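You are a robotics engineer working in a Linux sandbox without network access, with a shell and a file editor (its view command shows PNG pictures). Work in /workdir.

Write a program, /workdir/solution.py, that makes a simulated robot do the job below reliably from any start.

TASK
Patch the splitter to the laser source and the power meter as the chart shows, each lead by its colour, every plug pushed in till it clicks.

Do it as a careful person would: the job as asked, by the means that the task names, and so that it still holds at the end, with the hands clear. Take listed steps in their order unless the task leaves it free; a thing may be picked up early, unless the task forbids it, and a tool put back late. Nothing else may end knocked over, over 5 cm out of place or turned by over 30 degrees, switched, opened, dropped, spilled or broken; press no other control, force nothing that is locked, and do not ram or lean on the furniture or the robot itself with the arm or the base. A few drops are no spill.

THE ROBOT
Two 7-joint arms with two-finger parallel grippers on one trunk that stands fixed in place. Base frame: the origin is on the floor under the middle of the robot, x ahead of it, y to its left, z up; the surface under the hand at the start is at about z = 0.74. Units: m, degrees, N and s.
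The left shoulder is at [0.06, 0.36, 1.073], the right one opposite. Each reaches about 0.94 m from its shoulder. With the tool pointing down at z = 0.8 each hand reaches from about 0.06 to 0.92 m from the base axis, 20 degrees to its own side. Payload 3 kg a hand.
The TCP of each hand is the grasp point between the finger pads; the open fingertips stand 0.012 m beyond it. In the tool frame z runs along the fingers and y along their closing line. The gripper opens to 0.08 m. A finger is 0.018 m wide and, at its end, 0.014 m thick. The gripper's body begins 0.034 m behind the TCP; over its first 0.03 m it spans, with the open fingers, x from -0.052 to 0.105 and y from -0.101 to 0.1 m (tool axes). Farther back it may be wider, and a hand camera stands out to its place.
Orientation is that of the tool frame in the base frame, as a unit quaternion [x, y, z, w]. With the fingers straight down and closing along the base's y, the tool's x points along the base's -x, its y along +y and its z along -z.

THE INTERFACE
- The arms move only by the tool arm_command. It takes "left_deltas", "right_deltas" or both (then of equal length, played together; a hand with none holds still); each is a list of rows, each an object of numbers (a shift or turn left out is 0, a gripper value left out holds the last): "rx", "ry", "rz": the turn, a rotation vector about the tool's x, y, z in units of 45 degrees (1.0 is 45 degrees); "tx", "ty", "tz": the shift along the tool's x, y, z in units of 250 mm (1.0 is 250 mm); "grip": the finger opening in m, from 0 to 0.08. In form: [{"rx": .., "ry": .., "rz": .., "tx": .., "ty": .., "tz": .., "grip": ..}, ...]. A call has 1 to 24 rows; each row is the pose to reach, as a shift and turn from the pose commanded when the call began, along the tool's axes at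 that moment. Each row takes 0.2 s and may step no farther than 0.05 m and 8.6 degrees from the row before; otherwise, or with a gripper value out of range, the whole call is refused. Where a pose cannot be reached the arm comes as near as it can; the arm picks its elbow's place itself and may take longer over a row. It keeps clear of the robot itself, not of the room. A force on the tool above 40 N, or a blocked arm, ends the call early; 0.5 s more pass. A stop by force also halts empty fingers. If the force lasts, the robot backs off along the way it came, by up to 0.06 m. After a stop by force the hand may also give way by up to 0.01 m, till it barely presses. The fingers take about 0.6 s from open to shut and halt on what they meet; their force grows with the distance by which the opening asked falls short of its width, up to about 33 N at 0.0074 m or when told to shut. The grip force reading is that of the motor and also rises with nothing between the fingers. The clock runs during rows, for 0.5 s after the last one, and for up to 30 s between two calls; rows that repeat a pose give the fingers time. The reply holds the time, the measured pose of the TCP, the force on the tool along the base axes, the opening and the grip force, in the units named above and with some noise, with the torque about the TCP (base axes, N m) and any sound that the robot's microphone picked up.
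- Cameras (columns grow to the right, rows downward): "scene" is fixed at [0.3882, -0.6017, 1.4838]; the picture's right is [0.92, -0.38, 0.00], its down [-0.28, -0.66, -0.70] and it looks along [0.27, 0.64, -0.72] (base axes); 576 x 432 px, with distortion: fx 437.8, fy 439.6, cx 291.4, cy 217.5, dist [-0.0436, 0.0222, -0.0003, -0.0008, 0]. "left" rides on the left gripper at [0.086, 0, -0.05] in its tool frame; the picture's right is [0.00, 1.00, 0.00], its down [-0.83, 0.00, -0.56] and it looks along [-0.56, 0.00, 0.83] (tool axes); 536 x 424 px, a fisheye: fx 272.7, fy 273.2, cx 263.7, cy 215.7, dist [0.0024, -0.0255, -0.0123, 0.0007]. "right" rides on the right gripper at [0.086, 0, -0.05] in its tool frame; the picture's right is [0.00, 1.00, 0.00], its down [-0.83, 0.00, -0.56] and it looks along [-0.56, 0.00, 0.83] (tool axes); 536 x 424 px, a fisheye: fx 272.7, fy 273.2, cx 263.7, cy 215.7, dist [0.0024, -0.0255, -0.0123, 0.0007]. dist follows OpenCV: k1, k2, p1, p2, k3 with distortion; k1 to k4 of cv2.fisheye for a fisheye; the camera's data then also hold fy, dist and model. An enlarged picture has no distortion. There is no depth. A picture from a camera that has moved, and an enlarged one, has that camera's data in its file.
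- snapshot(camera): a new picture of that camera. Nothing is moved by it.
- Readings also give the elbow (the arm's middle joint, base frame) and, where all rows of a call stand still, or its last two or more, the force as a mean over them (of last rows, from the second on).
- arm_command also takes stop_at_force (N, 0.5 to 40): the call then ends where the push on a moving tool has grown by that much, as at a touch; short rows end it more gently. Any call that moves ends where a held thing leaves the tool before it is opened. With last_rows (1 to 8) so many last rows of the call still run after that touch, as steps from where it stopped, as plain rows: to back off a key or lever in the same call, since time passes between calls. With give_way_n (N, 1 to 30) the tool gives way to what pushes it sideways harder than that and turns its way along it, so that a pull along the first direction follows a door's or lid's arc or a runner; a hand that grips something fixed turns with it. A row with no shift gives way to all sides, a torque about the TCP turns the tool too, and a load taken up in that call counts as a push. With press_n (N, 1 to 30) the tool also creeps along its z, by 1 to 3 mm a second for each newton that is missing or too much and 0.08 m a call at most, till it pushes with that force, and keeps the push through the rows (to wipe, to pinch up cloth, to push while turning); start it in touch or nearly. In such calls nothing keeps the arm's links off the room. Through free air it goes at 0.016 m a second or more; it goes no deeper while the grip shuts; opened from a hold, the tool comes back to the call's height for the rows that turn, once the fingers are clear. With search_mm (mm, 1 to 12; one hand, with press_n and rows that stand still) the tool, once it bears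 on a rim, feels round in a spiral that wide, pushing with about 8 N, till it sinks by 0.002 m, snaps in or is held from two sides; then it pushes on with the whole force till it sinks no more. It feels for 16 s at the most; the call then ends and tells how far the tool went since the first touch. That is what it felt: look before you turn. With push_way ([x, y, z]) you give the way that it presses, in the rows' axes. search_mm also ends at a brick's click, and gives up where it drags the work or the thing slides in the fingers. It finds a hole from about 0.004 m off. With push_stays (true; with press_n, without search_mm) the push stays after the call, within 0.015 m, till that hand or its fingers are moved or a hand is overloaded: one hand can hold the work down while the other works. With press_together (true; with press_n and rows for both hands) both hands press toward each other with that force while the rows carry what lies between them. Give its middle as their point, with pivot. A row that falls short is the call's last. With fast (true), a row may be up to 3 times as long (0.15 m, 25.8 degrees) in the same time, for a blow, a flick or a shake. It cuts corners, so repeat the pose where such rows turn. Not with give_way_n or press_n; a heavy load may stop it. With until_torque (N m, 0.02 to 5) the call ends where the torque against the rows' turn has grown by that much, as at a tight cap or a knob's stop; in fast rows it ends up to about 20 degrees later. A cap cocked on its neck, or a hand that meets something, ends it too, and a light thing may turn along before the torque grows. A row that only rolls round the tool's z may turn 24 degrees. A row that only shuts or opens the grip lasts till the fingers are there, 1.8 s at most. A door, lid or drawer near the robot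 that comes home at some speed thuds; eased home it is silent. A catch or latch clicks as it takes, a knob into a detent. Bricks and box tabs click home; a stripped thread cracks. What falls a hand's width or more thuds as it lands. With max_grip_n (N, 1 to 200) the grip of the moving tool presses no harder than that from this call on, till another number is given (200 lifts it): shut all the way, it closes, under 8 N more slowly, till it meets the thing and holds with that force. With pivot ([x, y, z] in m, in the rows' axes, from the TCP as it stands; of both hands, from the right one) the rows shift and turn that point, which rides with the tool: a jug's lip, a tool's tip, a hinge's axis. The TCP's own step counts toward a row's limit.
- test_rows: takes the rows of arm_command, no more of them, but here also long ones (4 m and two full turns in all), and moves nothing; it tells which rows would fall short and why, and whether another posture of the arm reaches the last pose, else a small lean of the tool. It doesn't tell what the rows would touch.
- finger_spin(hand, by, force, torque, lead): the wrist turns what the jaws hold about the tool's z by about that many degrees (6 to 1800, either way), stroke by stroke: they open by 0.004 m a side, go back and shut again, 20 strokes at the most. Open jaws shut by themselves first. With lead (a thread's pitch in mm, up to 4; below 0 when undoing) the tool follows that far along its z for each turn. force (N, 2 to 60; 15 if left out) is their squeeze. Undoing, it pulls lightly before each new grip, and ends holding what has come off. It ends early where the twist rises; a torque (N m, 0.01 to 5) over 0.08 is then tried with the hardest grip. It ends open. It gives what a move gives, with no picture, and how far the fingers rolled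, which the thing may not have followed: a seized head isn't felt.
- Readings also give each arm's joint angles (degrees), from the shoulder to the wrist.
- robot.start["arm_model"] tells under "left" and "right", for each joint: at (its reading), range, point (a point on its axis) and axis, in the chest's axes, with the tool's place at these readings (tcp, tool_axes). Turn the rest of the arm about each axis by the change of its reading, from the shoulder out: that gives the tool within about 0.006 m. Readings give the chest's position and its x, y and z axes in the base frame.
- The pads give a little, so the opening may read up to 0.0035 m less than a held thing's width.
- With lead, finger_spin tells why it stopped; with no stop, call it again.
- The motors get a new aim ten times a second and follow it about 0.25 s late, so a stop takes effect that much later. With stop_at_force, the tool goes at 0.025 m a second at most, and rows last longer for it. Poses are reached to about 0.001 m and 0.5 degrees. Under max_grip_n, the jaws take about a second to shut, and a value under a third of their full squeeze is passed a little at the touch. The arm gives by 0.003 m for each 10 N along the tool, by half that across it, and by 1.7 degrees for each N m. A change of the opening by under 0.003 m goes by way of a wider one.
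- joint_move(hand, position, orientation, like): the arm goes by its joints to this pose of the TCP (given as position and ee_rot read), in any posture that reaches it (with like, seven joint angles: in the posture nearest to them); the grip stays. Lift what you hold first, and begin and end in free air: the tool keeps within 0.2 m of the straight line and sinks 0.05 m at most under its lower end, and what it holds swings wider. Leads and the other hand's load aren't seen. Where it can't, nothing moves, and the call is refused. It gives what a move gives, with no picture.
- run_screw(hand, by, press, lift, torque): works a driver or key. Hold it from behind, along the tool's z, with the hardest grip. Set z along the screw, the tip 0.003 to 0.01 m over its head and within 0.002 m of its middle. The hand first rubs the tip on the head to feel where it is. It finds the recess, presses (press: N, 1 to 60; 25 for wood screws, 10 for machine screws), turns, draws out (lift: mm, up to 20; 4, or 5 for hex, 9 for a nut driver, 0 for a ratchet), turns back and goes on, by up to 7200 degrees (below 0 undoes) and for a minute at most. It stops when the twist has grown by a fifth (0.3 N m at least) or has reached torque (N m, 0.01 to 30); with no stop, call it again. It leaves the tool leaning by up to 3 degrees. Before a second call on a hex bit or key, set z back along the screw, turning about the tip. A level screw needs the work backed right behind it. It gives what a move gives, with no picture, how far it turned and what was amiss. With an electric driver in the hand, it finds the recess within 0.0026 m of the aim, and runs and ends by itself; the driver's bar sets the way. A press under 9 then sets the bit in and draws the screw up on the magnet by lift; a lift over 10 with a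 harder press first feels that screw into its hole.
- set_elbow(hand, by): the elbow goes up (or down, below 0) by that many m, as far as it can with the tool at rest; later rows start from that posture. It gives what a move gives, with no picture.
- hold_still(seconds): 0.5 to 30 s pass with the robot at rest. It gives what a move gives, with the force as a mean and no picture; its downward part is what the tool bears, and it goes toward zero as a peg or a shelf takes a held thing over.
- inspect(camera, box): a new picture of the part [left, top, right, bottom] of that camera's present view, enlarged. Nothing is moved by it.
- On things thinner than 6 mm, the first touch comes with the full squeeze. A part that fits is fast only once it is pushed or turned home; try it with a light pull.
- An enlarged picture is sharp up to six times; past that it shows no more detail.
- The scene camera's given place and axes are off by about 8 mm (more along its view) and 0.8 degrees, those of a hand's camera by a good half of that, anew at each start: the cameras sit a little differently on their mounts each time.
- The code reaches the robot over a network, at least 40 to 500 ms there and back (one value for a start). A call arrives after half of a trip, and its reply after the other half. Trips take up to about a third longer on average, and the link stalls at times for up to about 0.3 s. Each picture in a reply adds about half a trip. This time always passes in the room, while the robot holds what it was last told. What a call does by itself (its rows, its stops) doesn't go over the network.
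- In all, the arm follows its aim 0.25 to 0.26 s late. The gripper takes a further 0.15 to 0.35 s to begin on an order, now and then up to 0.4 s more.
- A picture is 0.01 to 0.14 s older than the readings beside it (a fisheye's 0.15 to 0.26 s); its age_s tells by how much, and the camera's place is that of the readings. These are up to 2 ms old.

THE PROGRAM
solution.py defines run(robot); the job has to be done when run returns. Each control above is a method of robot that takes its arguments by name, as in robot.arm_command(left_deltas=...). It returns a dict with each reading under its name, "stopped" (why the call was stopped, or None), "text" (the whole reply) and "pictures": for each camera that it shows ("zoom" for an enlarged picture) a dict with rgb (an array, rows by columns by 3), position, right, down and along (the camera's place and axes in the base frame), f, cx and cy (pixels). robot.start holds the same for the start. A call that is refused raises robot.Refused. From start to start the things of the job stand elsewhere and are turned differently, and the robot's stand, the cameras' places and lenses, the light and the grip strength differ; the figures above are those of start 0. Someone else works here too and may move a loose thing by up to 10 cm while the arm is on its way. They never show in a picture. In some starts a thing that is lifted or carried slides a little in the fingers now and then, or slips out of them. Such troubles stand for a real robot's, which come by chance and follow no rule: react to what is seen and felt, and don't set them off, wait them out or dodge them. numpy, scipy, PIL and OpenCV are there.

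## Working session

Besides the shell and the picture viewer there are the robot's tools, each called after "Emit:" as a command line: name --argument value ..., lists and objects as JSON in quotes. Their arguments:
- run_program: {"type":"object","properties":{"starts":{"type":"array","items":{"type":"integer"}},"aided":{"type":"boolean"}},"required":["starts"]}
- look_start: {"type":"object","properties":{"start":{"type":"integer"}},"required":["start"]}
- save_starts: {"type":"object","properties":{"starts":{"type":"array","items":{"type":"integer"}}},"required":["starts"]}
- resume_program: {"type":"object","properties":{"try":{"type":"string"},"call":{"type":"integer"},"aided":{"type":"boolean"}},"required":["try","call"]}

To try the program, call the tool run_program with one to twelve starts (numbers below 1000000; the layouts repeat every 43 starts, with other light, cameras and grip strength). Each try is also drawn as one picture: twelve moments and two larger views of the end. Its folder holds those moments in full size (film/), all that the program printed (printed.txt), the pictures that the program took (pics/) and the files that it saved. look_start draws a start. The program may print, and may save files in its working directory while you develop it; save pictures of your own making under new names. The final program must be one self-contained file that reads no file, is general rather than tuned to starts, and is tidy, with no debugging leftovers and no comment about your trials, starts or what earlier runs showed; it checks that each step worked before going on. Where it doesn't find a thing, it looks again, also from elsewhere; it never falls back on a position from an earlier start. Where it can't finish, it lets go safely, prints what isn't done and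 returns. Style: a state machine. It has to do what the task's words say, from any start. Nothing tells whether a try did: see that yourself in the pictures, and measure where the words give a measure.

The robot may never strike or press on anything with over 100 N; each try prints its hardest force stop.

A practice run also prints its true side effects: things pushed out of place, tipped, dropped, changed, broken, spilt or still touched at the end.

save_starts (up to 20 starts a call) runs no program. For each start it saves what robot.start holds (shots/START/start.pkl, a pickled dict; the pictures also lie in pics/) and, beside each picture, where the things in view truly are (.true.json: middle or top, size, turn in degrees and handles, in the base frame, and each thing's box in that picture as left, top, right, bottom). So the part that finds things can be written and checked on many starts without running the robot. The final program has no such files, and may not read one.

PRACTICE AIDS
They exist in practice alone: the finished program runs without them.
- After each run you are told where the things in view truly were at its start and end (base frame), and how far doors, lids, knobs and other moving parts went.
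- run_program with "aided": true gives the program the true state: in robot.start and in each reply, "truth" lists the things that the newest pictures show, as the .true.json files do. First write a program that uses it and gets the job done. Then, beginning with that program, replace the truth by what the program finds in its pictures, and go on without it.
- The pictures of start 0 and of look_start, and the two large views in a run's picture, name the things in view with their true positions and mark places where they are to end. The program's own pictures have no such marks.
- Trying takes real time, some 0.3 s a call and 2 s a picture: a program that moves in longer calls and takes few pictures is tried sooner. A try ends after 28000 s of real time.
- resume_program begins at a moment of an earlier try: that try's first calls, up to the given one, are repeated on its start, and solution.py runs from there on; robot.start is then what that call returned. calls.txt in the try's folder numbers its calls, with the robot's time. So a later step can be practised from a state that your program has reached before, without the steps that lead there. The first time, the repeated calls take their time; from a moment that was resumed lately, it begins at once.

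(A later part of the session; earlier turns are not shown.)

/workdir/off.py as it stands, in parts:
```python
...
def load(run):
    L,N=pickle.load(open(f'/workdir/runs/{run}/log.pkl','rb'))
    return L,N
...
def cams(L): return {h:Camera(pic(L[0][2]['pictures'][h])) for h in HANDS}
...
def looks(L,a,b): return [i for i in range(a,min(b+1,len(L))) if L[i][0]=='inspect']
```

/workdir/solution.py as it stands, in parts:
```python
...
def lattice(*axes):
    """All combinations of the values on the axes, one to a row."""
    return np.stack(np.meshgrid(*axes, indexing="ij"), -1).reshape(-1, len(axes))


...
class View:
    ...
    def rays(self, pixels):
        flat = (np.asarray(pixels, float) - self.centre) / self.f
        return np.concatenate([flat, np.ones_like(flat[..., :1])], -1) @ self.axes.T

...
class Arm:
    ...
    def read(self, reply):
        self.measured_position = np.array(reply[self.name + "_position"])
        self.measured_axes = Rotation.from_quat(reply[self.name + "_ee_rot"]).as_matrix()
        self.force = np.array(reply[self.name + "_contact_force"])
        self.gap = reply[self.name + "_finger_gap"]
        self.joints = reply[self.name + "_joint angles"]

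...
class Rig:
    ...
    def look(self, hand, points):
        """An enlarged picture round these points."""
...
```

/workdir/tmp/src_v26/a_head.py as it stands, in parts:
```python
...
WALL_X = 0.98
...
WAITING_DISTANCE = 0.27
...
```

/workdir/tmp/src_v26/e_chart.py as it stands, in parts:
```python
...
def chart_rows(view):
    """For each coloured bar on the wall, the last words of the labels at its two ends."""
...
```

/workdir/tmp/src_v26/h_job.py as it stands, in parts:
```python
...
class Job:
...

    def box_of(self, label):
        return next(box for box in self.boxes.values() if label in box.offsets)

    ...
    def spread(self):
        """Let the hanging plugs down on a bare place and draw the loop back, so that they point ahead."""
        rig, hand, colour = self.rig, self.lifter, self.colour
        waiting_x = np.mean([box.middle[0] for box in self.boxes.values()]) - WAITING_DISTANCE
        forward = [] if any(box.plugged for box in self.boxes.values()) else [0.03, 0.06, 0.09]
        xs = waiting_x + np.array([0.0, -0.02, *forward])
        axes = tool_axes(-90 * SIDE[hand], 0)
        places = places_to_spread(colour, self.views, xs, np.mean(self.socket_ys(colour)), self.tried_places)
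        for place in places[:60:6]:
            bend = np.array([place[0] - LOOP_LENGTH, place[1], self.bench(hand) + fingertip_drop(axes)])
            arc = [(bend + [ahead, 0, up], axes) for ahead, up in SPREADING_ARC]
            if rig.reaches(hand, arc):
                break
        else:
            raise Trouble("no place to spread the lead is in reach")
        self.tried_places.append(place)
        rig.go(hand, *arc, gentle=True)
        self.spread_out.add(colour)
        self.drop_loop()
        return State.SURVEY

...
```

Emit:
run_program --starts '[206,1067,1094,1054,1106,1098,1037,1080,1046,1003,1108,1090]'

```text
start 206: the program ran to its end; ended at 1344 s after 723 calls; force stops 0; side effects: none; picture: runs/036_start206/film.png
truly, at the start (base frame, m): yellow test lead middle [0.522, 0.173, 0.742]; yellow plug middle [0.627, 0.249, 0.744], turned -67.0 degrees; yellow plug middle [0.649, 0.197, 0.744], turned -67.0 degrees; blue test lead middle [0.603, -0.165, 0.742]; blue plug middle [0.731, -0.148, 0.744], turned -95.0 degrees; blue plug middle [0.726, -0.204, 0.744], turned -95.0 degrees; orange test lead middle [0.533, -0.036, 0.743]; orange plug middle [0.63, 0.048, 0.744], turned -61.0 degrees; orange plug middle [0.657, -0.001, 0.744], turned -61.0 degrees; green test lead middle [0.573, -0.358, 0.742]; green plug middle [0.685, -0.293, 0.744], turned -73.0 degrees; green plug middle [0.701, -0.347, 0.744], turned -73.0 degrees; red test lead middle [0.57, -0.079, 0.742]; red plug middle [0.697, -0.057, 0.744], turned -92.0 degrees; red plug middle [0.696, -0.112, 0.744], turned -93.0 degrees; laser source middle [0.851, 0.214, 0.792], turned -86.0 degrees
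truly, at the end (base frame, m): yellow test lead middle [0.647, 0.146, 0.76]; yellow plug middle [0.765, 0.207, 0.782], turned -86.0 degrees; yellow plug middle [0.777, 0.084, 0.782], turned -90.0 degrees; blue test lead middle [0.653, -0.094, 0.761]; blue plug middle [0.762, -0.208, 0.782], turned 94.0 degrees; blue plug middle [0.776, 0.024, 0.782], turned 90.0 degrees; orange test lead middle [0.657, -0.133, 0.76]; orange plug middle [0.779, -0.016, 0.782], turned -90.0 degrees; orange plug middle [0.766, -0.248, 0.782], turned -86.0 degrees; green test lead middle [0.655, -0.176, 0.761]; green plug middle [0.777, -0.056, 0.782], turned -89.0 degrees; green plug middle [0.766, -0.288, 0.782], turned -85.0 degrees; red test lead middle [0.657, -0.213, 0.759]; red plug middle [0.777, -0.096, 0.782], turned -90.0 degrees; red plug middle [0.77, -0.327, 0.782], turned -86.0 degrees; laser source middle [0.851, 0.214, 0.792], turned -86.0 degrees
CARRY: the red plug lies badly in the fingers
All five leads are patched; every plug clicked and is seen to be home.
began 06:18:44 real 1499 cpu 130 calls 723

start 1067: the program ran to its end; ended at 1046 s after 663 calls; force stops 0; side effects: none; picture: runs/036_start1067/film.png
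truly, at the start (base frame, m): yellow test lead middle [0.578, 0.285, 0.742]; yellow plug middle [0.66, 0.385, 0.744], turned -52.0 degrees; yellow plug middle [0.694, 0.341, 0.744], turned -52.0 degrees; blue test lead middle [0.586, -0.111, 0.742]; blue plug middle [0.715, -0.116, 0.744], turned -104.0 degrees; blue plug middle [0.701, -0.17, 0.744], turned -104.0 degrees; orange test lead middle [0.573, 0.148, 0.742]; orange plug middle [0.701, 0.165, 0.744], turned -95.0 degrees; orange plug middle [0.696, 0.109, 0.744], turned -95.0 degrees; green test lead middle [0.583, -0.32, 0.742]; green plug middle [0.683, -0.238, 0.744], turned -63.0 degrees; green plug middle [0.708, -0.288, 0.744], turned -63.0 degrees; red test lead middle [0.584, -0.039, 0.742]; red plug middle [0.71, -0.009, 0.744], turned -89.0 degrees; red plug middle [0.711, -0.065, 0.744], turned -90.0 degrees; power meter middle [0.847, -0.163, 0.792], turned -85.0 degrees
truly, at the end (base frame, m): yellow test lead middle [0.643, 0.248, 0.759]; yellow plug middle [0.778, 0.302, 0.782], turned -90.0 degrees; yellow plug middle [0.756, 0.177, 0.782], turned -87.0 degrees; blue test lead middle [0.641, -0.001, 0.759]; blue plug middle [0.759, 0.117, 0.782], turned -86.0 degrees; blue plug middle [0.756, -0.111, 0.782], turned -85.0 degrees; orange test lead middle [0.645, -0.044, 0.761]; orange plug middle [0.762, 0.077, 0.782], turned -86.0 degrees; orange plug middle [0.761, -0.152, 0.782], turned -83.0 degrees; green test lead middle [0.648, -0.08, 0.761]; green plug middle [0.766, 0.038, 0.782], turned -87.0 degrees; green plug middle [0.765, -0.191, 0.782], turned -85.0 degrees; red test lead middle [0.652, -0.122, 0.759]; red plug middle [0.769, -0.002, 0.782], turned -86.0 degrees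; red plug middle [0.768, -0.23, 0.782], turned -85.0 degrees; laser source middle [0.863, 0.302, 0.792], turned -90.0 degrees
All five leads are patched; every plug clicked and is seen to be home.
began 06:18:46 real 1257 cpu 114 calls 663

start 1094: the program ran to its end; ended at 1143 s after 681 calls; force stops 0; side effects: none; picture: runs/036_start1094/film.png
truly, at the start (base frame, m): yellow test lead middle [0.548, 0.2, 0.742]; yellow plug middle [0.676, 0.19, 0.744], turned -107.0 degrees; yellow plug middle [0.66, 0.136, 0.744], turned -107.0 degrees; blue test lead middle [0.503, -0.274, 0.742]; blue plug middle [0.621, -0.22, 0.744], turned -78.0 degrees; blue plug middle [0.632, -0.275, 0.744], turned -78.0 degrees; orange test lead middle [0.557, 0.077, 0.742]; orange plug middle [0.684, 0.099, 0.744], turned -92.0 degrees; orange plug middle [0.681, 0.043, 0.744], turned -92.0 degrees; green test lead middle [0.555, -0.369, 0.742]; green plug middle [0.68, -0.335, 0.744], turned -87.0 degrees; green plug middle [0.682, -0.391, 0.744], turned -87.0 degrees; red test lead middle [0.619, -0.072, 0.742]; red plug middle [0.738, -0.021, 0.744], turned -79.0 degrees; red plug middle [0.748, -0.076, 0.744], turned -79.0 degrees; laser source middle [0.846, 0.163, 0.792], turned -84.0 degrees
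truly, at the end (base frame, m): yellow test lead middle [0.646, 0.092, 0.761]; yellow plug middle [0.762, 0.154, 0.782], turned -84.0 degrees; yellow plug middle [0.778, 0.035, 0.783], turned -90.0 degrees; blue test lead middle [0.653, -0.144, 0.759]; blue plug middle [0.776, -0.025, 0.782], turned -90.0 degrees; blue plug middle [0.76, -0.269, 0.782], turned -88.0 degrees; orange test lead middle [0.655, -0.189, 0.761]; orange plug middle [0.779, -0.065, 0.782], turned -90.0 degrees; orange plug middle [0.761, -0.309, 0.782], turned -87.0 degrees; green test lead middle [0.655, -0.227, 0.761]; green plug middle [0.778, -0.105, 0.782], turned -90.0 degrees; green plug middle [0.763, -0.349, 0.782], turned -88.0 degrees; red test lead middle [0.658, -0.267, 0.759]; red plug middle [0.777, -0.145, 0.782], turned -90.0 degrees; red plug middle [0.767, -0.388, 0.782], turned -88.0 degrees; power meter middle [0.848, -0.325, 0.792], turned -87.0 degrees
All five leads are patched; every plug clicked and is seen to be home.
began 06:19:09 real 1312 cpu 115 calls 681

start 1054: the program ran to its end; ended at 1224 s after 714 calls; force stops 0; side effects: none; picture: runs/036_start1054/film.png
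truly, at the start (base frame, m): yellow test lead middle [0.546, 0.236, 0.742]; yellow plug middle [0.646, 0.319, 0.744], turned -63.0 degrees; yellow plug middle [0.671, 0.269, 0.744], turned -63.0 degrees; blue test lead middle [0.53, -0.103, 0.742]; blue plug middle [0.656, -0.076, 0.744], turned -91.0 degrees; blue plug middle [0.656, -0.132, 0.744], turned -91.0 degrees; orange test lead middle [0.574, 0.09, 0.742]; orange plug middle [0.685, 0.158, 0.744], turned -71.0 degrees; orange plug middle [0.703, 0.105, 0.744], turned -71.0 degrees; green test lead middle [0.576, -0.298, 0.742]; green plug middle [0.662, -0.201, 0.744], turned -54.0 degrees; green plug middle [0.695, -0.247, 0.744], turned -54.0 degrees; red test lead middle [0.608, -0.106, 0.744]; red plug middle [0.723, -0.036, 0.744], turned -77.0 degrees; red plug middle [0.735, -0.091, 0.744], turned -77.0 degrees; power meter middle [0.859, -0.16, 0.792], turned -89.0 degrees
truly, at the end (base frame, m): yellow test lead middle [0.647, 0.256, 0.76]; yellow plug middle [0.776, 0.311, 0.781], turned -90.0 degrees; yellow plug middle [0.767, 0.198, 0.782], turned -94.0 degrees; blue test lead middle [0.653, 0.02, 0.76]; blue plug middle [0.763, 0.138, 0.782], turned -94.0 degrees; blue plug middle [0.774, -0.102, 0.782], turned -89.0 degrees; orange test lead middle [0.652, -0.023, 0.76]; orange plug middle [0.759, 0.098, 0.782], turned -93.0 degrees; orange plug middle [0.775, -0.141, 0.782], turned -89.0 degrees; green test lead middle [0.651, -0.062, 0.761]; green plug middle [0.756, 0.058, 0.782], turned -94.0 degrees; green plug middle [0.776, -0.182, 0.782], turned -89.0 degrees; red test lead middle [0.65, -0.108, 0.76]; red plug middle [0.755, 0.018, 0.782], turned -94.0 degrees; red plug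 middle [0.775, -0.222, 0.782], turned -89.0 degrees; laser source middle [0.862, 0.31, 0.792], turned -90.0 degrees
All five leads are patched; every plug clicked and is seen to be home.
began 06:18:24 real 1452 cpu 127 calls 714

start 1106: the program ran to its end; ended at 1013 s after 665 calls; force stops 0; side effects: none; picture: runs/036_start1106/film.png
truly, at the start (base frame, m): yellow test lead middle [0.538, 0.189, 0.742]; yellow plug middle [0.662, 0.226, 0.744], turned -86.0 degrees; yellow plug middle [0.666, 0.17, 0.744], turned -86.0 degrees; blue test lead middle [0.58, -0.211, 0.743]; blue plug middle [0.726, -0.218, 0.744], turned -97.0 degrees; blue plug middle [0.678, -0.252, 0.744], turned -99.0 degrees; orange test lead middle [0.582, -0.027, 0.742]; orange plug middle [0.703, 0.015, 0.744], turned -83.0 degrees; orange plug middle [0.71, -0.04, 0.744], turned -83.0 degrees; green test lead middle [0.529, -0.447, 0.742]; green plug middle [0.629, -0.365, 0.744], turned -63.0 degrees; green plug middle [0.654, -0.415, 0.744], turned -63.0 degrees; red test lead middle [0.564, -0.153, 0.742]; red plug middle [0.676, -0.091, 0.744], turned -74.0 degrees; red plug middle [0.693, -0.144, 0.744], turned -74.0 degrees; laser source middle [0.836, 0.147, 0.792], turned -89.0 degrees
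truly, at the end (base frame, m): yellow test lead middle [0.64, 0.083, 0.76]; yellow plug middle [0.753, 0.145, 0.782], turned -90.0 degrees; yellow plug middle [0.777, 0.033, 0.782], turned -95.0 degrees; blue test lead middle [0.649, -0.136, 0.759]; blue plug middle [0.771, -0.028, 0.782], turned -94.0 degrees; blue plug middle [0.759, -0.259, 0.781], turned -93.0 degrees; orange test lead middle [0.645, -0.176, 0.761]; orange plug middle [0.767, -0.067, 0.782], turned -94.0 degrees; orange plug middle [0.757, -0.299, 0.782], turned -92.0 degrees; green test lead middle [0.641, -0.219, 0.761]; green plug middle [0.764, -0.107, 0.782], turned -94.0 degrees; green plug middle [0.753, -0.339, 0.782], turned -93.0 degrees; red test lead middle [0.641, -0.256, 0.759]; red plug middle [0.763, -0.147, 0.782], turned -94.0 degrees; red plug middle [0.752, -0.379, 0.782], turned -93.0 degrees; power meter middle [0.84, -0.323, 0.792], turned -93.0 degrees
All five leads are patched; every plug clicked and is seen to be home.
began 06:18:45 real 1264 cpu 113 calls 665

start 1098: the program ran to its end; ended at 1433 s after 862 calls; force stops 0; side effects: none; picture: runs/036_start1098/film.png
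truly, at the start (base frame, m): yellow test lead middle [0.587, 0.24, 0.742]; yellow plug middle [0.691, 0.316, 0.744], turned -66.0 degrees; yellow plug middle [0.714, 0.265, 0.744], turned -66.0 degrees; blue test lead middle [0.535, -0.062, 0.742]; blue plug middle [0.662, -0.08, 0.744], turned -111.0 degrees; blue plug middle [0.643, -0.133, 0.744], turned -111.0 degrees; orange test lead middle [0.614, 0.078, 0.742]; orange plug middle [0.694, 0.179, 0.744], turned -54.0 degrees; orange plug middle [0.729, 0.135, 0.744], turned -54.0 degrees; green test lead middle [0.579, -0.24, 0.742]; green plug middle [0.7, -0.287, 0.744], turned -123.0 degrees; green plug middle [0.669, -0.333, 0.744], turned -123.0 degrees; red test lead middle [0.618, 0.047, 0.742]; red plug middle [0.748, 0.04, 0.744], turned -106.0 degrees; red plug middle [0.731, -0.015, 0.744], turned -103.0 degrees; laser source middle [0.838, 0.307, 0.792], turned -97.0 degrees
truly, at the end (base frame, m): yellow test lead middle [0.642, 0.25, 0.76]; yellow plug middle [0.754, 0.317, 0.782], turned -97.0 degrees; yellow plug middle [0.777, 0.185, 0.782], turned -90.0 degrees; blue test lead middle [0.657, 0.013, 0.759]; blue plug middle [0.778, 0.125, 0.782], turned -90.0 degrees; blue plug middle [0.77, -0.109, 0.782], turned -98.0 degrees; orange test lead middle [0.653, -0.021, 0.761]; orange plug middle [0.777, 0.085, 0.782], turned -90.0 degrees; orange plug middle [0.764, -0.148, 0.782], turned -99.0 degrees; green test lead middle [0.651, -0.061, 0.761]; green plug middle [0.779, 0.045, 0.782], turned -90.0 degrees; green plug middle [0.759, -0.188, 0.782], turned -98.0 degrees; red test lead middle [0.652, -0.092, 0.759]; red plug middle [0.753, -0.227, 0.782], turned 82.0 degrees; red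 plug middle [0.777, 0.005, 0.782], turned 90.0 degrees; laser source middle [0.838, 0.307, 0.792], turned -97.0 degrees
LIFT: the fingers missed the red lead
LIFT: the fingers missed the red lead
LIFT: the orange lead can't be taken by its loop
LIFT: the orange lead can't be taken by its loop
LIFT: the orange lead can't be taken by its loop
All five leads are patched; every plug clicked and is seen to be home.
began 06:19:14 real 1604 cpu 172 calls 862

start 1037: the program ran to its end; ended at 1012 s after 647 calls; force stops 0; side effects: none; picture: runs/036_start1037/film.png
truly, at the start (base frame, m): yellow test lead middle [0.568, 0.307, 0.742]; yellow plug middle [0.697, 0.299, 0.744], turned -106.0 degrees; yellow plug middle [0.681, 0.245, 0.744], turned -106.0 degrees; blue test lead middle [0.594, -0.212, 0.742]; blue plug middle [0.721, -0.192, 0.744], turned -94.0 degrees; blue plug middle [0.718, -0.248, 0.744], turned -94.0 degrees; orange test lead middle [0.548, 0.138, 0.742]; orange plug middle [0.675, 0.112, 0.744], turned -114.0 degrees; orange plug middle [0.652, 0.061, 0.744], turned -114.0 degrees; green test lead middle [0.584, -0.42, 0.742]; green plug middle [0.669, -0.322, 0.744], turned -53.0 degrees; green plug middle [0.702, -0.367, 0.744], turned -53.0 degrees; red test lead middle [0.567, -0.044, 0.742]; red plug middle [0.682, 0.015, 0.744], turned -75.0 degrees; red plug middle [0.697, -0.039, 0.744], turned -75.0 degrees; laser source middle [0.846, 0.222, 0.792], turned -83.0 degrees
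truly, at the end (base frame, m): yellow test lead middle [0.64, 0.15, 0.759]; yellow plug middle [0.762, 0.211, 0.782], turned -83.0 degrees; yellow plug middle [0.768, 0.082, 0.782], turned -94.0 degrees; blue test lead middle [0.65, -0.094, 0.76]; blue plug middle [0.763, 0.022, 0.782], turned -95.0 degrees; blue plug middle [0.771, -0.207, 0.782], turned -90.0 degrees; orange test lead middle [0.65, -0.131, 0.761]; orange plug middle [0.761, -0.018, 0.782], turned -94.0 degrees; orange plug middle [0.773, -0.248, 0.782], turned -90.0 degrees; green test lead middle [0.648, -0.17, 0.76]; green plug middle [0.757, -0.058, 0.782], turned -95.0 degrees; green plug middle [0.772, -0.288, 0.782], turned -89.0 degrees; red test lead middle [0.648, -0.211, 0.758]; red plug middle [0.755, -0.098, 0.782], turned -94.0 degrees; red plug middle [0.772, -0.328, 0.782], turned -90.0 degrees; laser source middle [0.846, 0.222, 0.792], turned -83.0 degrees
All five leads are patched; every plug clicked and is seen to be home.
began 06:18:46 real 1241 cpu 119 calls 647

start 1080: the program ran to its end; ended at 1184 s after 662 calls; force stops 0; side effects: none; picture: runs/036_start1080/film.png
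truly, at the start (base frame, m): yellow test lead middle [0.568, 0.307, 0.742]; yellow plug middle [0.697, 0.299, 0.744], turned -106.0 degrees; yellow plug middle [0.681, 0.245, 0.744], turned -106.0 degrees; blue test lead middle [0.594, -0.212, 0.742]; blue plug middle [0.721, -0.192, 0.744], turned -94.0 degrees; blue plug middle [0.718, -0.248, 0.744], turned -94.0 degrees; orange test lead middle [0.548, 0.138, 0.742]; orange plug middle [0.675, 0.112, 0.744], turned -114.0 degrees; orange plug middle [0.652, 0.061, 0.744], turned -114.0 degrees; green test lead middle [0.584, -0.42, 0.742]; green plug middle [0.669, -0.322, 0.744], turned -53.0 degrees; green plug middle [0.702, -0.367, 0.744], turned -53.0 degrees; red test lead middle [0.567, -0.044, 0.742]; red plug middle [0.682, 0.015, 0.744], turned -75.0 degrees; red plug middle [0.697, -0.039, 0.744], turned -75.0 degrees; power meter middle [0.856, -0.267, 0.792], turned -90.0 degrees
truly, at the end (base frame, m): yellow test lead middle [0.641, 0.15, 0.76]; yellow plug middle [0.763, 0.211, 0.782], turned -83.0 degrees; yellow plug middle [0.768, 0.082, 0.782], turned -95.0 degrees; blue test lead middle [0.65, -0.094, 0.76]; blue plug middle [0.763, 0.022, 0.782], turned -95.0 degrees; blue plug middle [0.77, -0.208, 0.782], turned -90.0 degrees; orange test lead middle [0.649, -0.13, 0.761]; orange plug middle [0.76, -0.017, 0.782], turned -95.0 degrees; orange plug middle [0.771, -0.248, 0.782], turned -90.0 degrees; green test lead middle [0.646, -0.171, 0.761]; green plug middle [0.756, -0.057, 0.782], turned -95.0 degrees; green plug middle [0.771, -0.288, 0.782], turned -90.0 degrees; red test lead middle [0.647, -0.212, 0.758]; red plug middle [0.753, -0.097, 0.782], turned -95.0 degrees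; red plug middle [0.772, -0.327, 0.782], turned -90.0 degrees; laser source middle [0.846, 0.222, 0.792], turned -83.0 degrees
All five leads are patched; every plug clicked and is seen to be home.
began 06:18:22 real 1403 cpu 117 calls 662

start 1046: the program ran to its end; ended at 1312 s after 692 calls; force stops 0; side effects: none; picture: runs/036_start1046/film.png
truly, at the start (base frame, m): yellow test lead middle [0.549, 0.173, 0.742]; yellow plug middle [0.653, 0.249, 0.744], turned -66.0 degrees; yellow plug middle [0.677, 0.198, 0.744], turned -67.0 degrees; blue test lead middle [0.538, -0.237, 0.742]; blue plug middle [0.63, -0.146, 0.744], turned -58.0 degrees; blue plug middle [0.66, -0.194, 0.744], turned -58.0 degrees; orange test lead middle [0.55, 0.105, 0.742]; orange plug middle [0.678, 0.12, 0.744], turned -96.0 degrees; orange plug middle [0.672, 0.064, 0.744], turned -96.0 degrees; green test lead middle [0.624, -0.351, 0.742]; green plug middle [0.741, -0.298, 0.744], turned -78.0 degrees; green plug middle [0.753, -0.352, 0.744], turned -78.0 degrees; red test lead middle [0.61, -0.03, 0.742]; red plug middle [0.736, -0.057, 0.744], turned -115.0 degrees; red plug middle [0.713, -0.108, 0.744], turned -115.0 degrees; power meter middle [0.862, -0.22, 0.792], turned -90.0 degrees
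truly, at the end (base frame, m): yellow test lead middle [0.64, 0.197, 0.76]; yellow plug middle [0.762, 0.255, 0.782], turned -94.0 degrees; yellow plug middle [0.765, 0.127, 0.782], turned -87.0 degrees; blue test lead middle [0.654, -0.052, 0.761]; blue plug middle [0.768, 0.067, 0.782], turned -87.0 degrees; blue plug middle [0.776, -0.16, 0.782], turned -90.0 degrees; orange test lead middle [0.655, -0.093, 0.761]; orange plug middle [0.771, 0.027, 0.782], turned -87.0 degrees; orange plug middle [0.776, -0.2, 0.782], turned -90.0 degrees; green test lead middle [0.656, -0.131, 0.761]; green plug middle [0.772, -0.012, 0.782], turned -88.0 degrees; green plug middle [0.776, -0.24, 0.782], turned -90.0 degrees; red test lead middle [0.659, -0.169, 0.759]; red plug middle [0.774, -0.053, 0.782], turned -87.0 degrees; red plug middle [0.779, -0.28, 0.782], turned -90.0 degrees; laser source middle [0.846, 0.249, 0.792], turned -93.0 degrees
All five leads are patched; every plug clicked and is seen to be home.
began 06:18:24 real 1433 cpu 121 calls 692

start 1003: the program ran to its end; ended at 1121 s after 671 calls; force stops 0; side effects: none; picture: runs/036_start1003/film.png
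truly, at the start (base frame, m): yellow test lead middle [0.549, 0.173, 0.742]; yellow plug middle [0.653, 0.249, 0.744], turned -66.0 degrees; yellow plug middle [0.676, 0.199, 0.744], turned -67.0 degrees; blue test lead middle [0.538, -0.237, 0.742]; blue plug middle [0.63, -0.146, 0.744], turned -58.0 degrees; blue plug middle [0.66, -0.193, 0.744], turned -58.0 degrees; orange test lead middle [0.55, 0.106, 0.742]; orange plug middle [0.678, 0.12, 0.744], turned -96.0 degrees; orange plug middle [0.672, 0.065, 0.744], turned -96.0 degrees; green test lead middle [0.624, -0.35, 0.742]; green plug middle [0.742, -0.297, 0.744], turned -78.0 degrees; green plug middle [0.753, -0.352, 0.744], turned -78.0 degrees; red test lead middle [0.61, -0.03, 0.742]; red plug middle [0.736, -0.057, 0.744], turned -115.0 degrees; red plug middle [0.713, -0.108, 0.744], turned -115.0 degrees; laser source middle [0.846, 0.25, 0.792], turned -93.0 degrees
truly, at the end (base frame, m): yellow test lead middle [0.64, 0.197, 0.76]; yellow plug middle [0.763, 0.255, 0.782], turned -94.0 degrees; yellow plug middle [0.765, 0.127, 0.782], turned -87.0 degrees; blue test lead middle [0.655, -0.052, 0.76]; blue plug middle [0.768, 0.067, 0.782], turned -87.0 degrees; blue plug middle [0.777, -0.16, 0.782], turned -90.0 degrees; orange test lead middle [0.655, -0.088, 0.76]; orange plug middle [0.77, 0.027, 0.782], turned -87.0 degrees; orange plug middle [0.777, -0.2, 0.781], turned -90.0 degrees; green test lead middle [0.658, -0.128, 0.762]; green plug middle [0.773, -0.012, 0.782], turned -87.0 degrees; green plug middle [0.779, -0.24, 0.782], turned -90.0 degrees; red test lead middle [0.659, -0.17, 0.759]; red plug middle [0.776, -0.052, 0.782], turned -87.0 degrees; red plug middle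 [0.777, -0.28, 0.782], turned -90.0 degrees; laser source middle [0.846, 0.25, 0.792], turned -93.0 degrees
All five leads are patched; every plug clicked and is seen to be home.
began 06:19:13 real 1318 cpu 118 calls 671

start 1108: the program ran to its end; ended at 1065 s after 670 calls; force stops 0; side effects: none; picture: runs/036_start1108/film.png
truly, at the start (base frame, m): yellow test lead middle [0.554, 0.322, 0.742]; yellow plug middle [0.677, 0.362, 0.744], turned -85.0 degrees; yellow plug middle [0.682, 0.306, 0.744], turned -85.0 degrees; blue test lead middle [0.57, -0.16, 0.742]; blue plug middle [0.675, -0.083, 0.744], turned -66.0 degrees; blue plug middle [0.697, -0.135, 0.744], turned -66.0 degrees; orange test lead middle [0.551, 0.176, 0.742]; orange plug middle [0.68, 0.185, 0.744], turned -98.0 degrees; orange plug middle [0.672, 0.129, 0.744], turned -97.0 degrees; green test lead middle [0.513, -0.253, 0.742]; green plug middle [0.636, -0.213, 0.744], turned -85.0 degrees; green plug middle [0.641, -0.269, 0.744], turned -85.0 degrees; red test lead middle [0.606, 0.094, 0.742]; red plug middle [0.729, 0.054, 0.744], turned -121.0 degrees; red plug middle [0.7, 0.007, 0.744], turned -121.0 degrees; power meter middle [0.848, -0.163, 0.792], turned -87.0 degrees
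truly, at the end (base frame, m): yellow test lead middle [0.648, 0.254, 0.759]; yellow plug middle [0.769, 0.32, 0.782], turned -92.0 degrees; yellow plug middle [0.776, 0.188, 0.782], turned -93.0 degrees; blue test lead middle [0.651, 0.016, 0.76]; blue plug middle [0.773, 0.128, 0.782], turned -92.0 degrees; blue plug middle [0.761, -0.107, 0.782], turned -88.0 degrees; orange test lead middle [0.652, -0.028, 0.759]; orange plug middle [0.772, 0.088, 0.782], turned -92.0 degrees; orange plug middle [0.762, -0.148, 0.782], turned -87.0 degrees; green test lead middle [0.651, -0.069, 0.762]; green plug middle [0.769, 0.048, 0.782], turned -92.0 degrees; green plug middle [0.765, -0.187, 0.782], turned -87.0 degrees; red test lead middle [0.651, -0.113, 0.759]; red plug middle [0.767, 0.008, 0.782], turned -92.0 degrees; red plug middle [0.766, -0.227, 0.782], turned -87.0 degrees; laser source middle [0.853, 0.317, 0.792], turned -92.0 degrees
All five leads are patched; every plug clicked and is seen to be home.
began 06:18:22 real 1330 cpu 117 calls 670

start 1090: the program ran to its end; ended at 1156 s after 664 calls; force stops 0; side effects: none; picture: runs/036_start1090/film.png
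truly, at the start (base frame, m): yellow test lead middle [0.563, 0.22, 0.742]; yellow plug middle [0.692, 0.224, 0.744], turned -101.0 degrees; yellow plug middle [0.681, 0.169, 0.744], turned -101.0 degrees; blue test lead middle [0.611, -0.246, 0.742]; blue plug middle [0.732, -0.201, 0.744], turned -82.0 degrees; blue plug middle [0.739, -0.256, 0.744], turned -82.0 degrees; orange test lead middle [0.529, -0.037, 0.742]; orange plug middle [0.649, 0.011, 0.744], turned -81.0 degrees; orange plug middle [0.658, -0.044, 0.744], turned -81.0 degrees; green test lead middle [0.602, -0.486, 0.742]; green plug middle [0.713, -0.421, 0.744], turned -72.0 degrees; green plug middle [0.73, -0.474, 0.744], turned -72.0 degrees; red test lead middle [0.558, -0.119, 0.742]; red plug middle [0.687, -0.113, 0.744], turned -100.0 degrees; red plug middle [0.678, -0.168, 0.744], turned -100.0 degrees; power meter middle [0.86, -0.327, 0.792], turned -89.0 degrees
truly, at the end (base frame, m): yellow test lead middle [0.647, 0.088, 0.76]; yellow plug middle [0.766, 0.147, 0.782], turned -80.0 degrees; yellow plug middle [0.776, 0.035, 0.782], turned -90.0 degrees; blue test lead middle [0.661, -0.148, 0.759]; blue plug middle [0.777, -0.025, 0.782], turned -90.0 degrees; blue plug middle [0.775, -0.267, 0.782], turned -90.0 degrees; orange test lead middle [0.661, -0.188, 0.76]; orange plug middle [0.776, -0.065, 0.782], turned -90.0 degrees; orange plug middle [0.777, -0.308, 0.782], turned -90.0 degrees; green test lead middle [0.661, -0.228, 0.761]; green plug middle [0.777, -0.105, 0.782], turned -90.0 degrees; green plug middle [0.777, -0.347, 0.782], turned -90.0 degrees; red test lead middle [0.662, -0.269, 0.758]; red plug middle [0.777, -0.145, 0.782], turned -90.0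 degrees; red plug middle [0.776, -0.387, 0.782], turned -90.0 degrees; power meter middle [0.86, -0.327, 0.792], turned -89.0 degrees
All five leads are patched; every plug clicked and is seen to be home.
began 06:19:14 real 1275 cpu 114 calls 664
```

```bash
cd /workdir && cat src/e_chart.py; grep -n "WALL_X" src/*.py; cat src/*.py > tmp/final.py; python3 -m pyflakes tmp/final.py 2>&1 | head; grep -n "#" tmp/final.py | grep -v "# ---" | cut -c1-150; grep -n "print(\|open(\|truth" tmp/final.py
```

```text
# --------------------------------------------------------------------------- the chart

def last_word(view, corner, right, down):
    """The last word written in a rectangle, as (even-sized pattern, aspect); None if there is none."""
    size = np.round(np.linalg.norm([down, right], axis=1) / np.linalg.norm(down) * 60).astype(int)
    shares = lattice(*(np.linspace(0, 1, count) for count in size))
    grey = view.sample(view.rgb, corner + shares @ [down, right]).mean(-1).reshape(size)
    ink = np.abs(grey - np.median(grey))
    ink /= max(np.percentile(ink, 97), 20.0)
    stats = cv2.connectedComponentsWithStats((ink > 0.55).astype(np.uint8))[2]
    letters = sorted((x, x + w, y, y + h) for x, y, w, h, _ in stats[1:]
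                     if 18 < h < 54 and w > 4 and x > 0 and x + w < size[1])
    if not letters:
        return None
    word = [letters.pop()]
    while letters and word[-1][0] - letters[-1][1] < 0.3 * (word[0][3] - word[0][2]):
        word.append(letters.pop())
    (left, _, top, _), (_, end, _, bottom) = np.min(word, axis=0), np.max(word, axis=0)
    pattern = cv2.resize(np.minimum(ink[top:bottom, left:end], 1), (24, 24), interpolation=cv2.INTER_AREA)
    pattern = cv2.GaussianBlur(pattern, (0, 0), 1.0).ravel()
    pattern -= pattern.mean()
    return pattern / np.linalg.norm(pattern), (end - left) / (bottom - top)


def socket_label(view, box, label):
    """The word printed over a socket."""
    ahead, left = heading(box.yaw)
    half = (7 + 5.5 * len(label)) * MM
    corner = box.socket(label) + 2.5 * MM * ahead + half * left + 30 * MM * UP
    return last_word(view, corner, -2 * half * left, -21 * MM * UP)


def chart_rows(view):
    """For each coloured bar on the wall, the last words of the labels at its two ends."""
    rows = {}
    for colour in LEAD_HUES:
        count, labels = cv2.connectedComponents((view.paint[colour] > 0.5).astype(np.uint8))
        for label in range(1, count):
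            rays = view.rays(np.argwhere(labels == label)[:, ::-1])
            if len(rays) < 100:
                continue
            points = view.position + rays * (WALL_X - view.position[0]) / rays[:, :1]
            middle = points.mean(0)
            _, spreads, directions = np.linalg.svd(points - middle, full_matrices=False)
            bar = directions[0] * -np.sign(directions[0, 1]) * np.ptp(points @ directions[0])
            if spreads[0] < 8 * spreads[1] or abs(directions[0, 2]) > 0.2:
                continue
            down = np.cross([1.0, 0.0, 0.0], bar) * 0.144
            words = [last_word(view, middle + start * bar - 0.85 * down, 0.86 * bar, down)
                     for start in (-1.375, 0.515)]
            if all(words):
                rows[colour] = words
    return rows


def read_chart(view, labels):
    """The colour that the chart asks for at each socket, by matching its words to the labels."""
    rows = chart_rows(view)
    colours = [colour for colour in rows for _ in range(2)]
    words = [word for pair in rows.values() for word in pair]
    if len(words) != len(labels):
        return None
    likeness = np.array([[word[0] @ label[0] - 0.4 * abs(np.log(word[1] / label[1]))
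                          for label in labels.values()] for word in words])
    _, chosen = linear_sum_assignment(-likeness)
    if likeness[np.arange(len(words)), chosen].min() < 0.45:
        return None
    return {list(labels)[index]: colour for index, colour in zip(chosen, colours)}
src/a_head.py:24:WALL_X = 0.98
src/e_chart.py:44:            points = view.position + rays * (WALL_X - view.position[0]) / rays[:, :1]
src/h_job.py:183:        view = self.rig.look("right", lattice([WALL_X], [y - 0.27 - back, y + 0.27 + back], [0.85, 1.15]))
python3.13: No module named pyflakes
26:# A socket is a blue flange round a square mouth (half sizes), at a fixed height over the bench.
30:# How far behind the mouth the flange's outline is seen: where a side of it shows, and where not.
33:# A plug along its axis, from its middle: tip, nose, blue grip, coloured body, boot.
38:# A lead's cable from boot to boot; laid in a U, its bend is LOOP_LENGTH behind the plugs' middles.
40:# Ranges of hue: the leads' colours, and the lighter blue of every plug's front part.
45:# The tool leans back by TILT to hold a plug, which then lies GRIP_DROP under the TCP.
46:# Where another box stands out beside the socket, it leans farther to keep its body clear.
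49:# The fingers open no wider than this to let go, so that they stay clear of the neighbouring plugs.
56:# Free plugs wait this far from the boxes, clear of the leads that hang between the sockets.
58:# The way of the hand that spreads a hanging lead: ahead of and over the place for the lead's bend.
181:    green = (rgb[..., 1] / 255) ** 2.2 - (rgb[..., 0] / 255) ** 2.2  # a plug's front has twice a blue lead's
191:    hue -= 15 * (0.76 - saturation) * (np.abs(hue - 220) < 20)  # sheen turns the blues toward violet
997:# Where the fingers may hold a plug to push it home, along from its middle, and at what cost:
998:# held far back, it swivels between them when its tip meets the socket's rim.
1001:# Ways to come down on a lead: how far askew to it, with what opening, at what cost.
1074:    seen = cv2.morphologyEx(seen.astype(np.float32), cv2.MORPH_OPEN, np.ones((2, 2)))  # drops the plug's seams
1177:        self.held = None  # the plug between the fingers, and the tool's pose when it was there
1178:        self.colour = None  # the lead that is being worked on
1179:        self.lifter = None  # the hand from which that lead hangs
1183:        self.vanished = []  # sightings that a closer look did not bear out
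1593:        aside = 0.025 * SIDE[task.hand] * (len(task.box.offsets) == 1)  # the boot would hide a lone socket
1193:                print(f"{state.name}: {trouble}")
1671:        print(f"PUSH: no click at socket {task.label}, {depth / MM:.0f} mm past its mouth")
1702:                    print(f"socket {label} is empty again")
1741:            print("Not done: no plug in socket", ", ".join(self.open_labels()))
1743:            print("Clicked, but not seen to be home: socket", ", ".join(self.unconfirmed))
1745:            print("All five leads are patched; every plug clicked and is seen to be home.")
```

```bash
cd /workdir && python3 - <<'E'
def sub(p,a,b):
    s=open(p).read(); assert s.count(a)==1,a; open(p,'w').write(s.replace(a,b))
sub('src/a_head.py','WALL_X = 0.98\n','# The chart stands about this far behind the fronts of the boxes.\nCHART_BEHIND = 0.195\n')
sub('src/e_chart.py','            points = view.position + rays * (WALL_X - view.position[0]) / rays[:, :1]\n',
 "            points = view.position + rays / rays[:, :1]  # any depth will do: the bar's length sets the scale\n")
sub('src/h_job.py','''        view = self.rig.look("right", lattice([WALL_X], [y - 0.27 - back, y + 0.27 + back], [0.85, 1.15]))
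''','''        x = self.front_x() + CHART_BEHIND
        view = self.rig.look("right", lattice([x], [y - 0.27 - back, y + 0.27 + back], [0.85, 1.15]))
''')
sub('src/h_job.py','waiting_x = np.mean([box.middle[0] for box in self.boxes.values()]) - WAITING_DISTANCE','waiting_x = self.front_x() - WAITING_DISTANCE')
sub('src/h_job.py','''    def box_of(self, label):''','''    def front_x(self):
        return np.mean([box.middle[0] for box in self.boxes.values()])

    def box_of(self, label):''')
E
awk 'length>115' src/*.py; cat > q52.py <<'E'
from off import *
import os
old=dict(globals()); old['WALL_X']=0.98; exec(open('tmp/src_v26/e_chart.py').read(),old)
worst=0; xs=[]; cnt=Counter()
for run in sorted(os.listdir('runs')):
    if run[:3] not in('030','036'): continue
    L,N=load(run); n=next(n for n in N if n['kind']=='state' and n['name']=='survey'); C=cams(L)
    for h,(e,z) in n['cams'].items(): C[h].error,C[h].socket_z=e,z
    v=view(L,C,looks(L,0,n['call'])[-1]); a,b=old['chart_rows'](v),chart_rows(v)
    cnt[(len(a),len(b))]+=1
    worst=max(worst,max(np.abs(a[c][k][0]-b[c][k][0]).max() for c in a for k in (0,1)))
    xs.append(np.mean([m[0] for m,_,_ in n['boxes'].values()])+CHART_BEHIND)
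print(cnt,worst,min(xs),max(xs))
E
python3 q52.py
cat src/*.py > solution.py; cp -r src tmp/src_v27; cp solution.py tmp/final_v27.py; python3 - <<'E'
import ast,re
s=open('/workdir/solution.py').read(); t=ast.parse(s)
names=[n.name for n in ast.walk(t) if isinstance(n,(ast.FunctionDef,ast.ClassDef))]+[x.id for n in t.body if isinstance(n,ast.Assign) for tg in n.targets for x in ast.walk(tg) if isinstance(x,ast.Name)]
print('used once:',[n for n in set(names) if len(re.findall(r'\b'+n+r'\b',s,re.I))<2]); print(len(s.splitlines()),'lines')
E
tail -5 solution.py
```

```text
Counter({(5, 5): 24}) 0 0.9675366065259752 0.9884765513783436
used once: []
1754 lines
            print("All five leads are patched; every plug clicked and is seen to be home.")


def run(robot):
    Job(robot).run()
```

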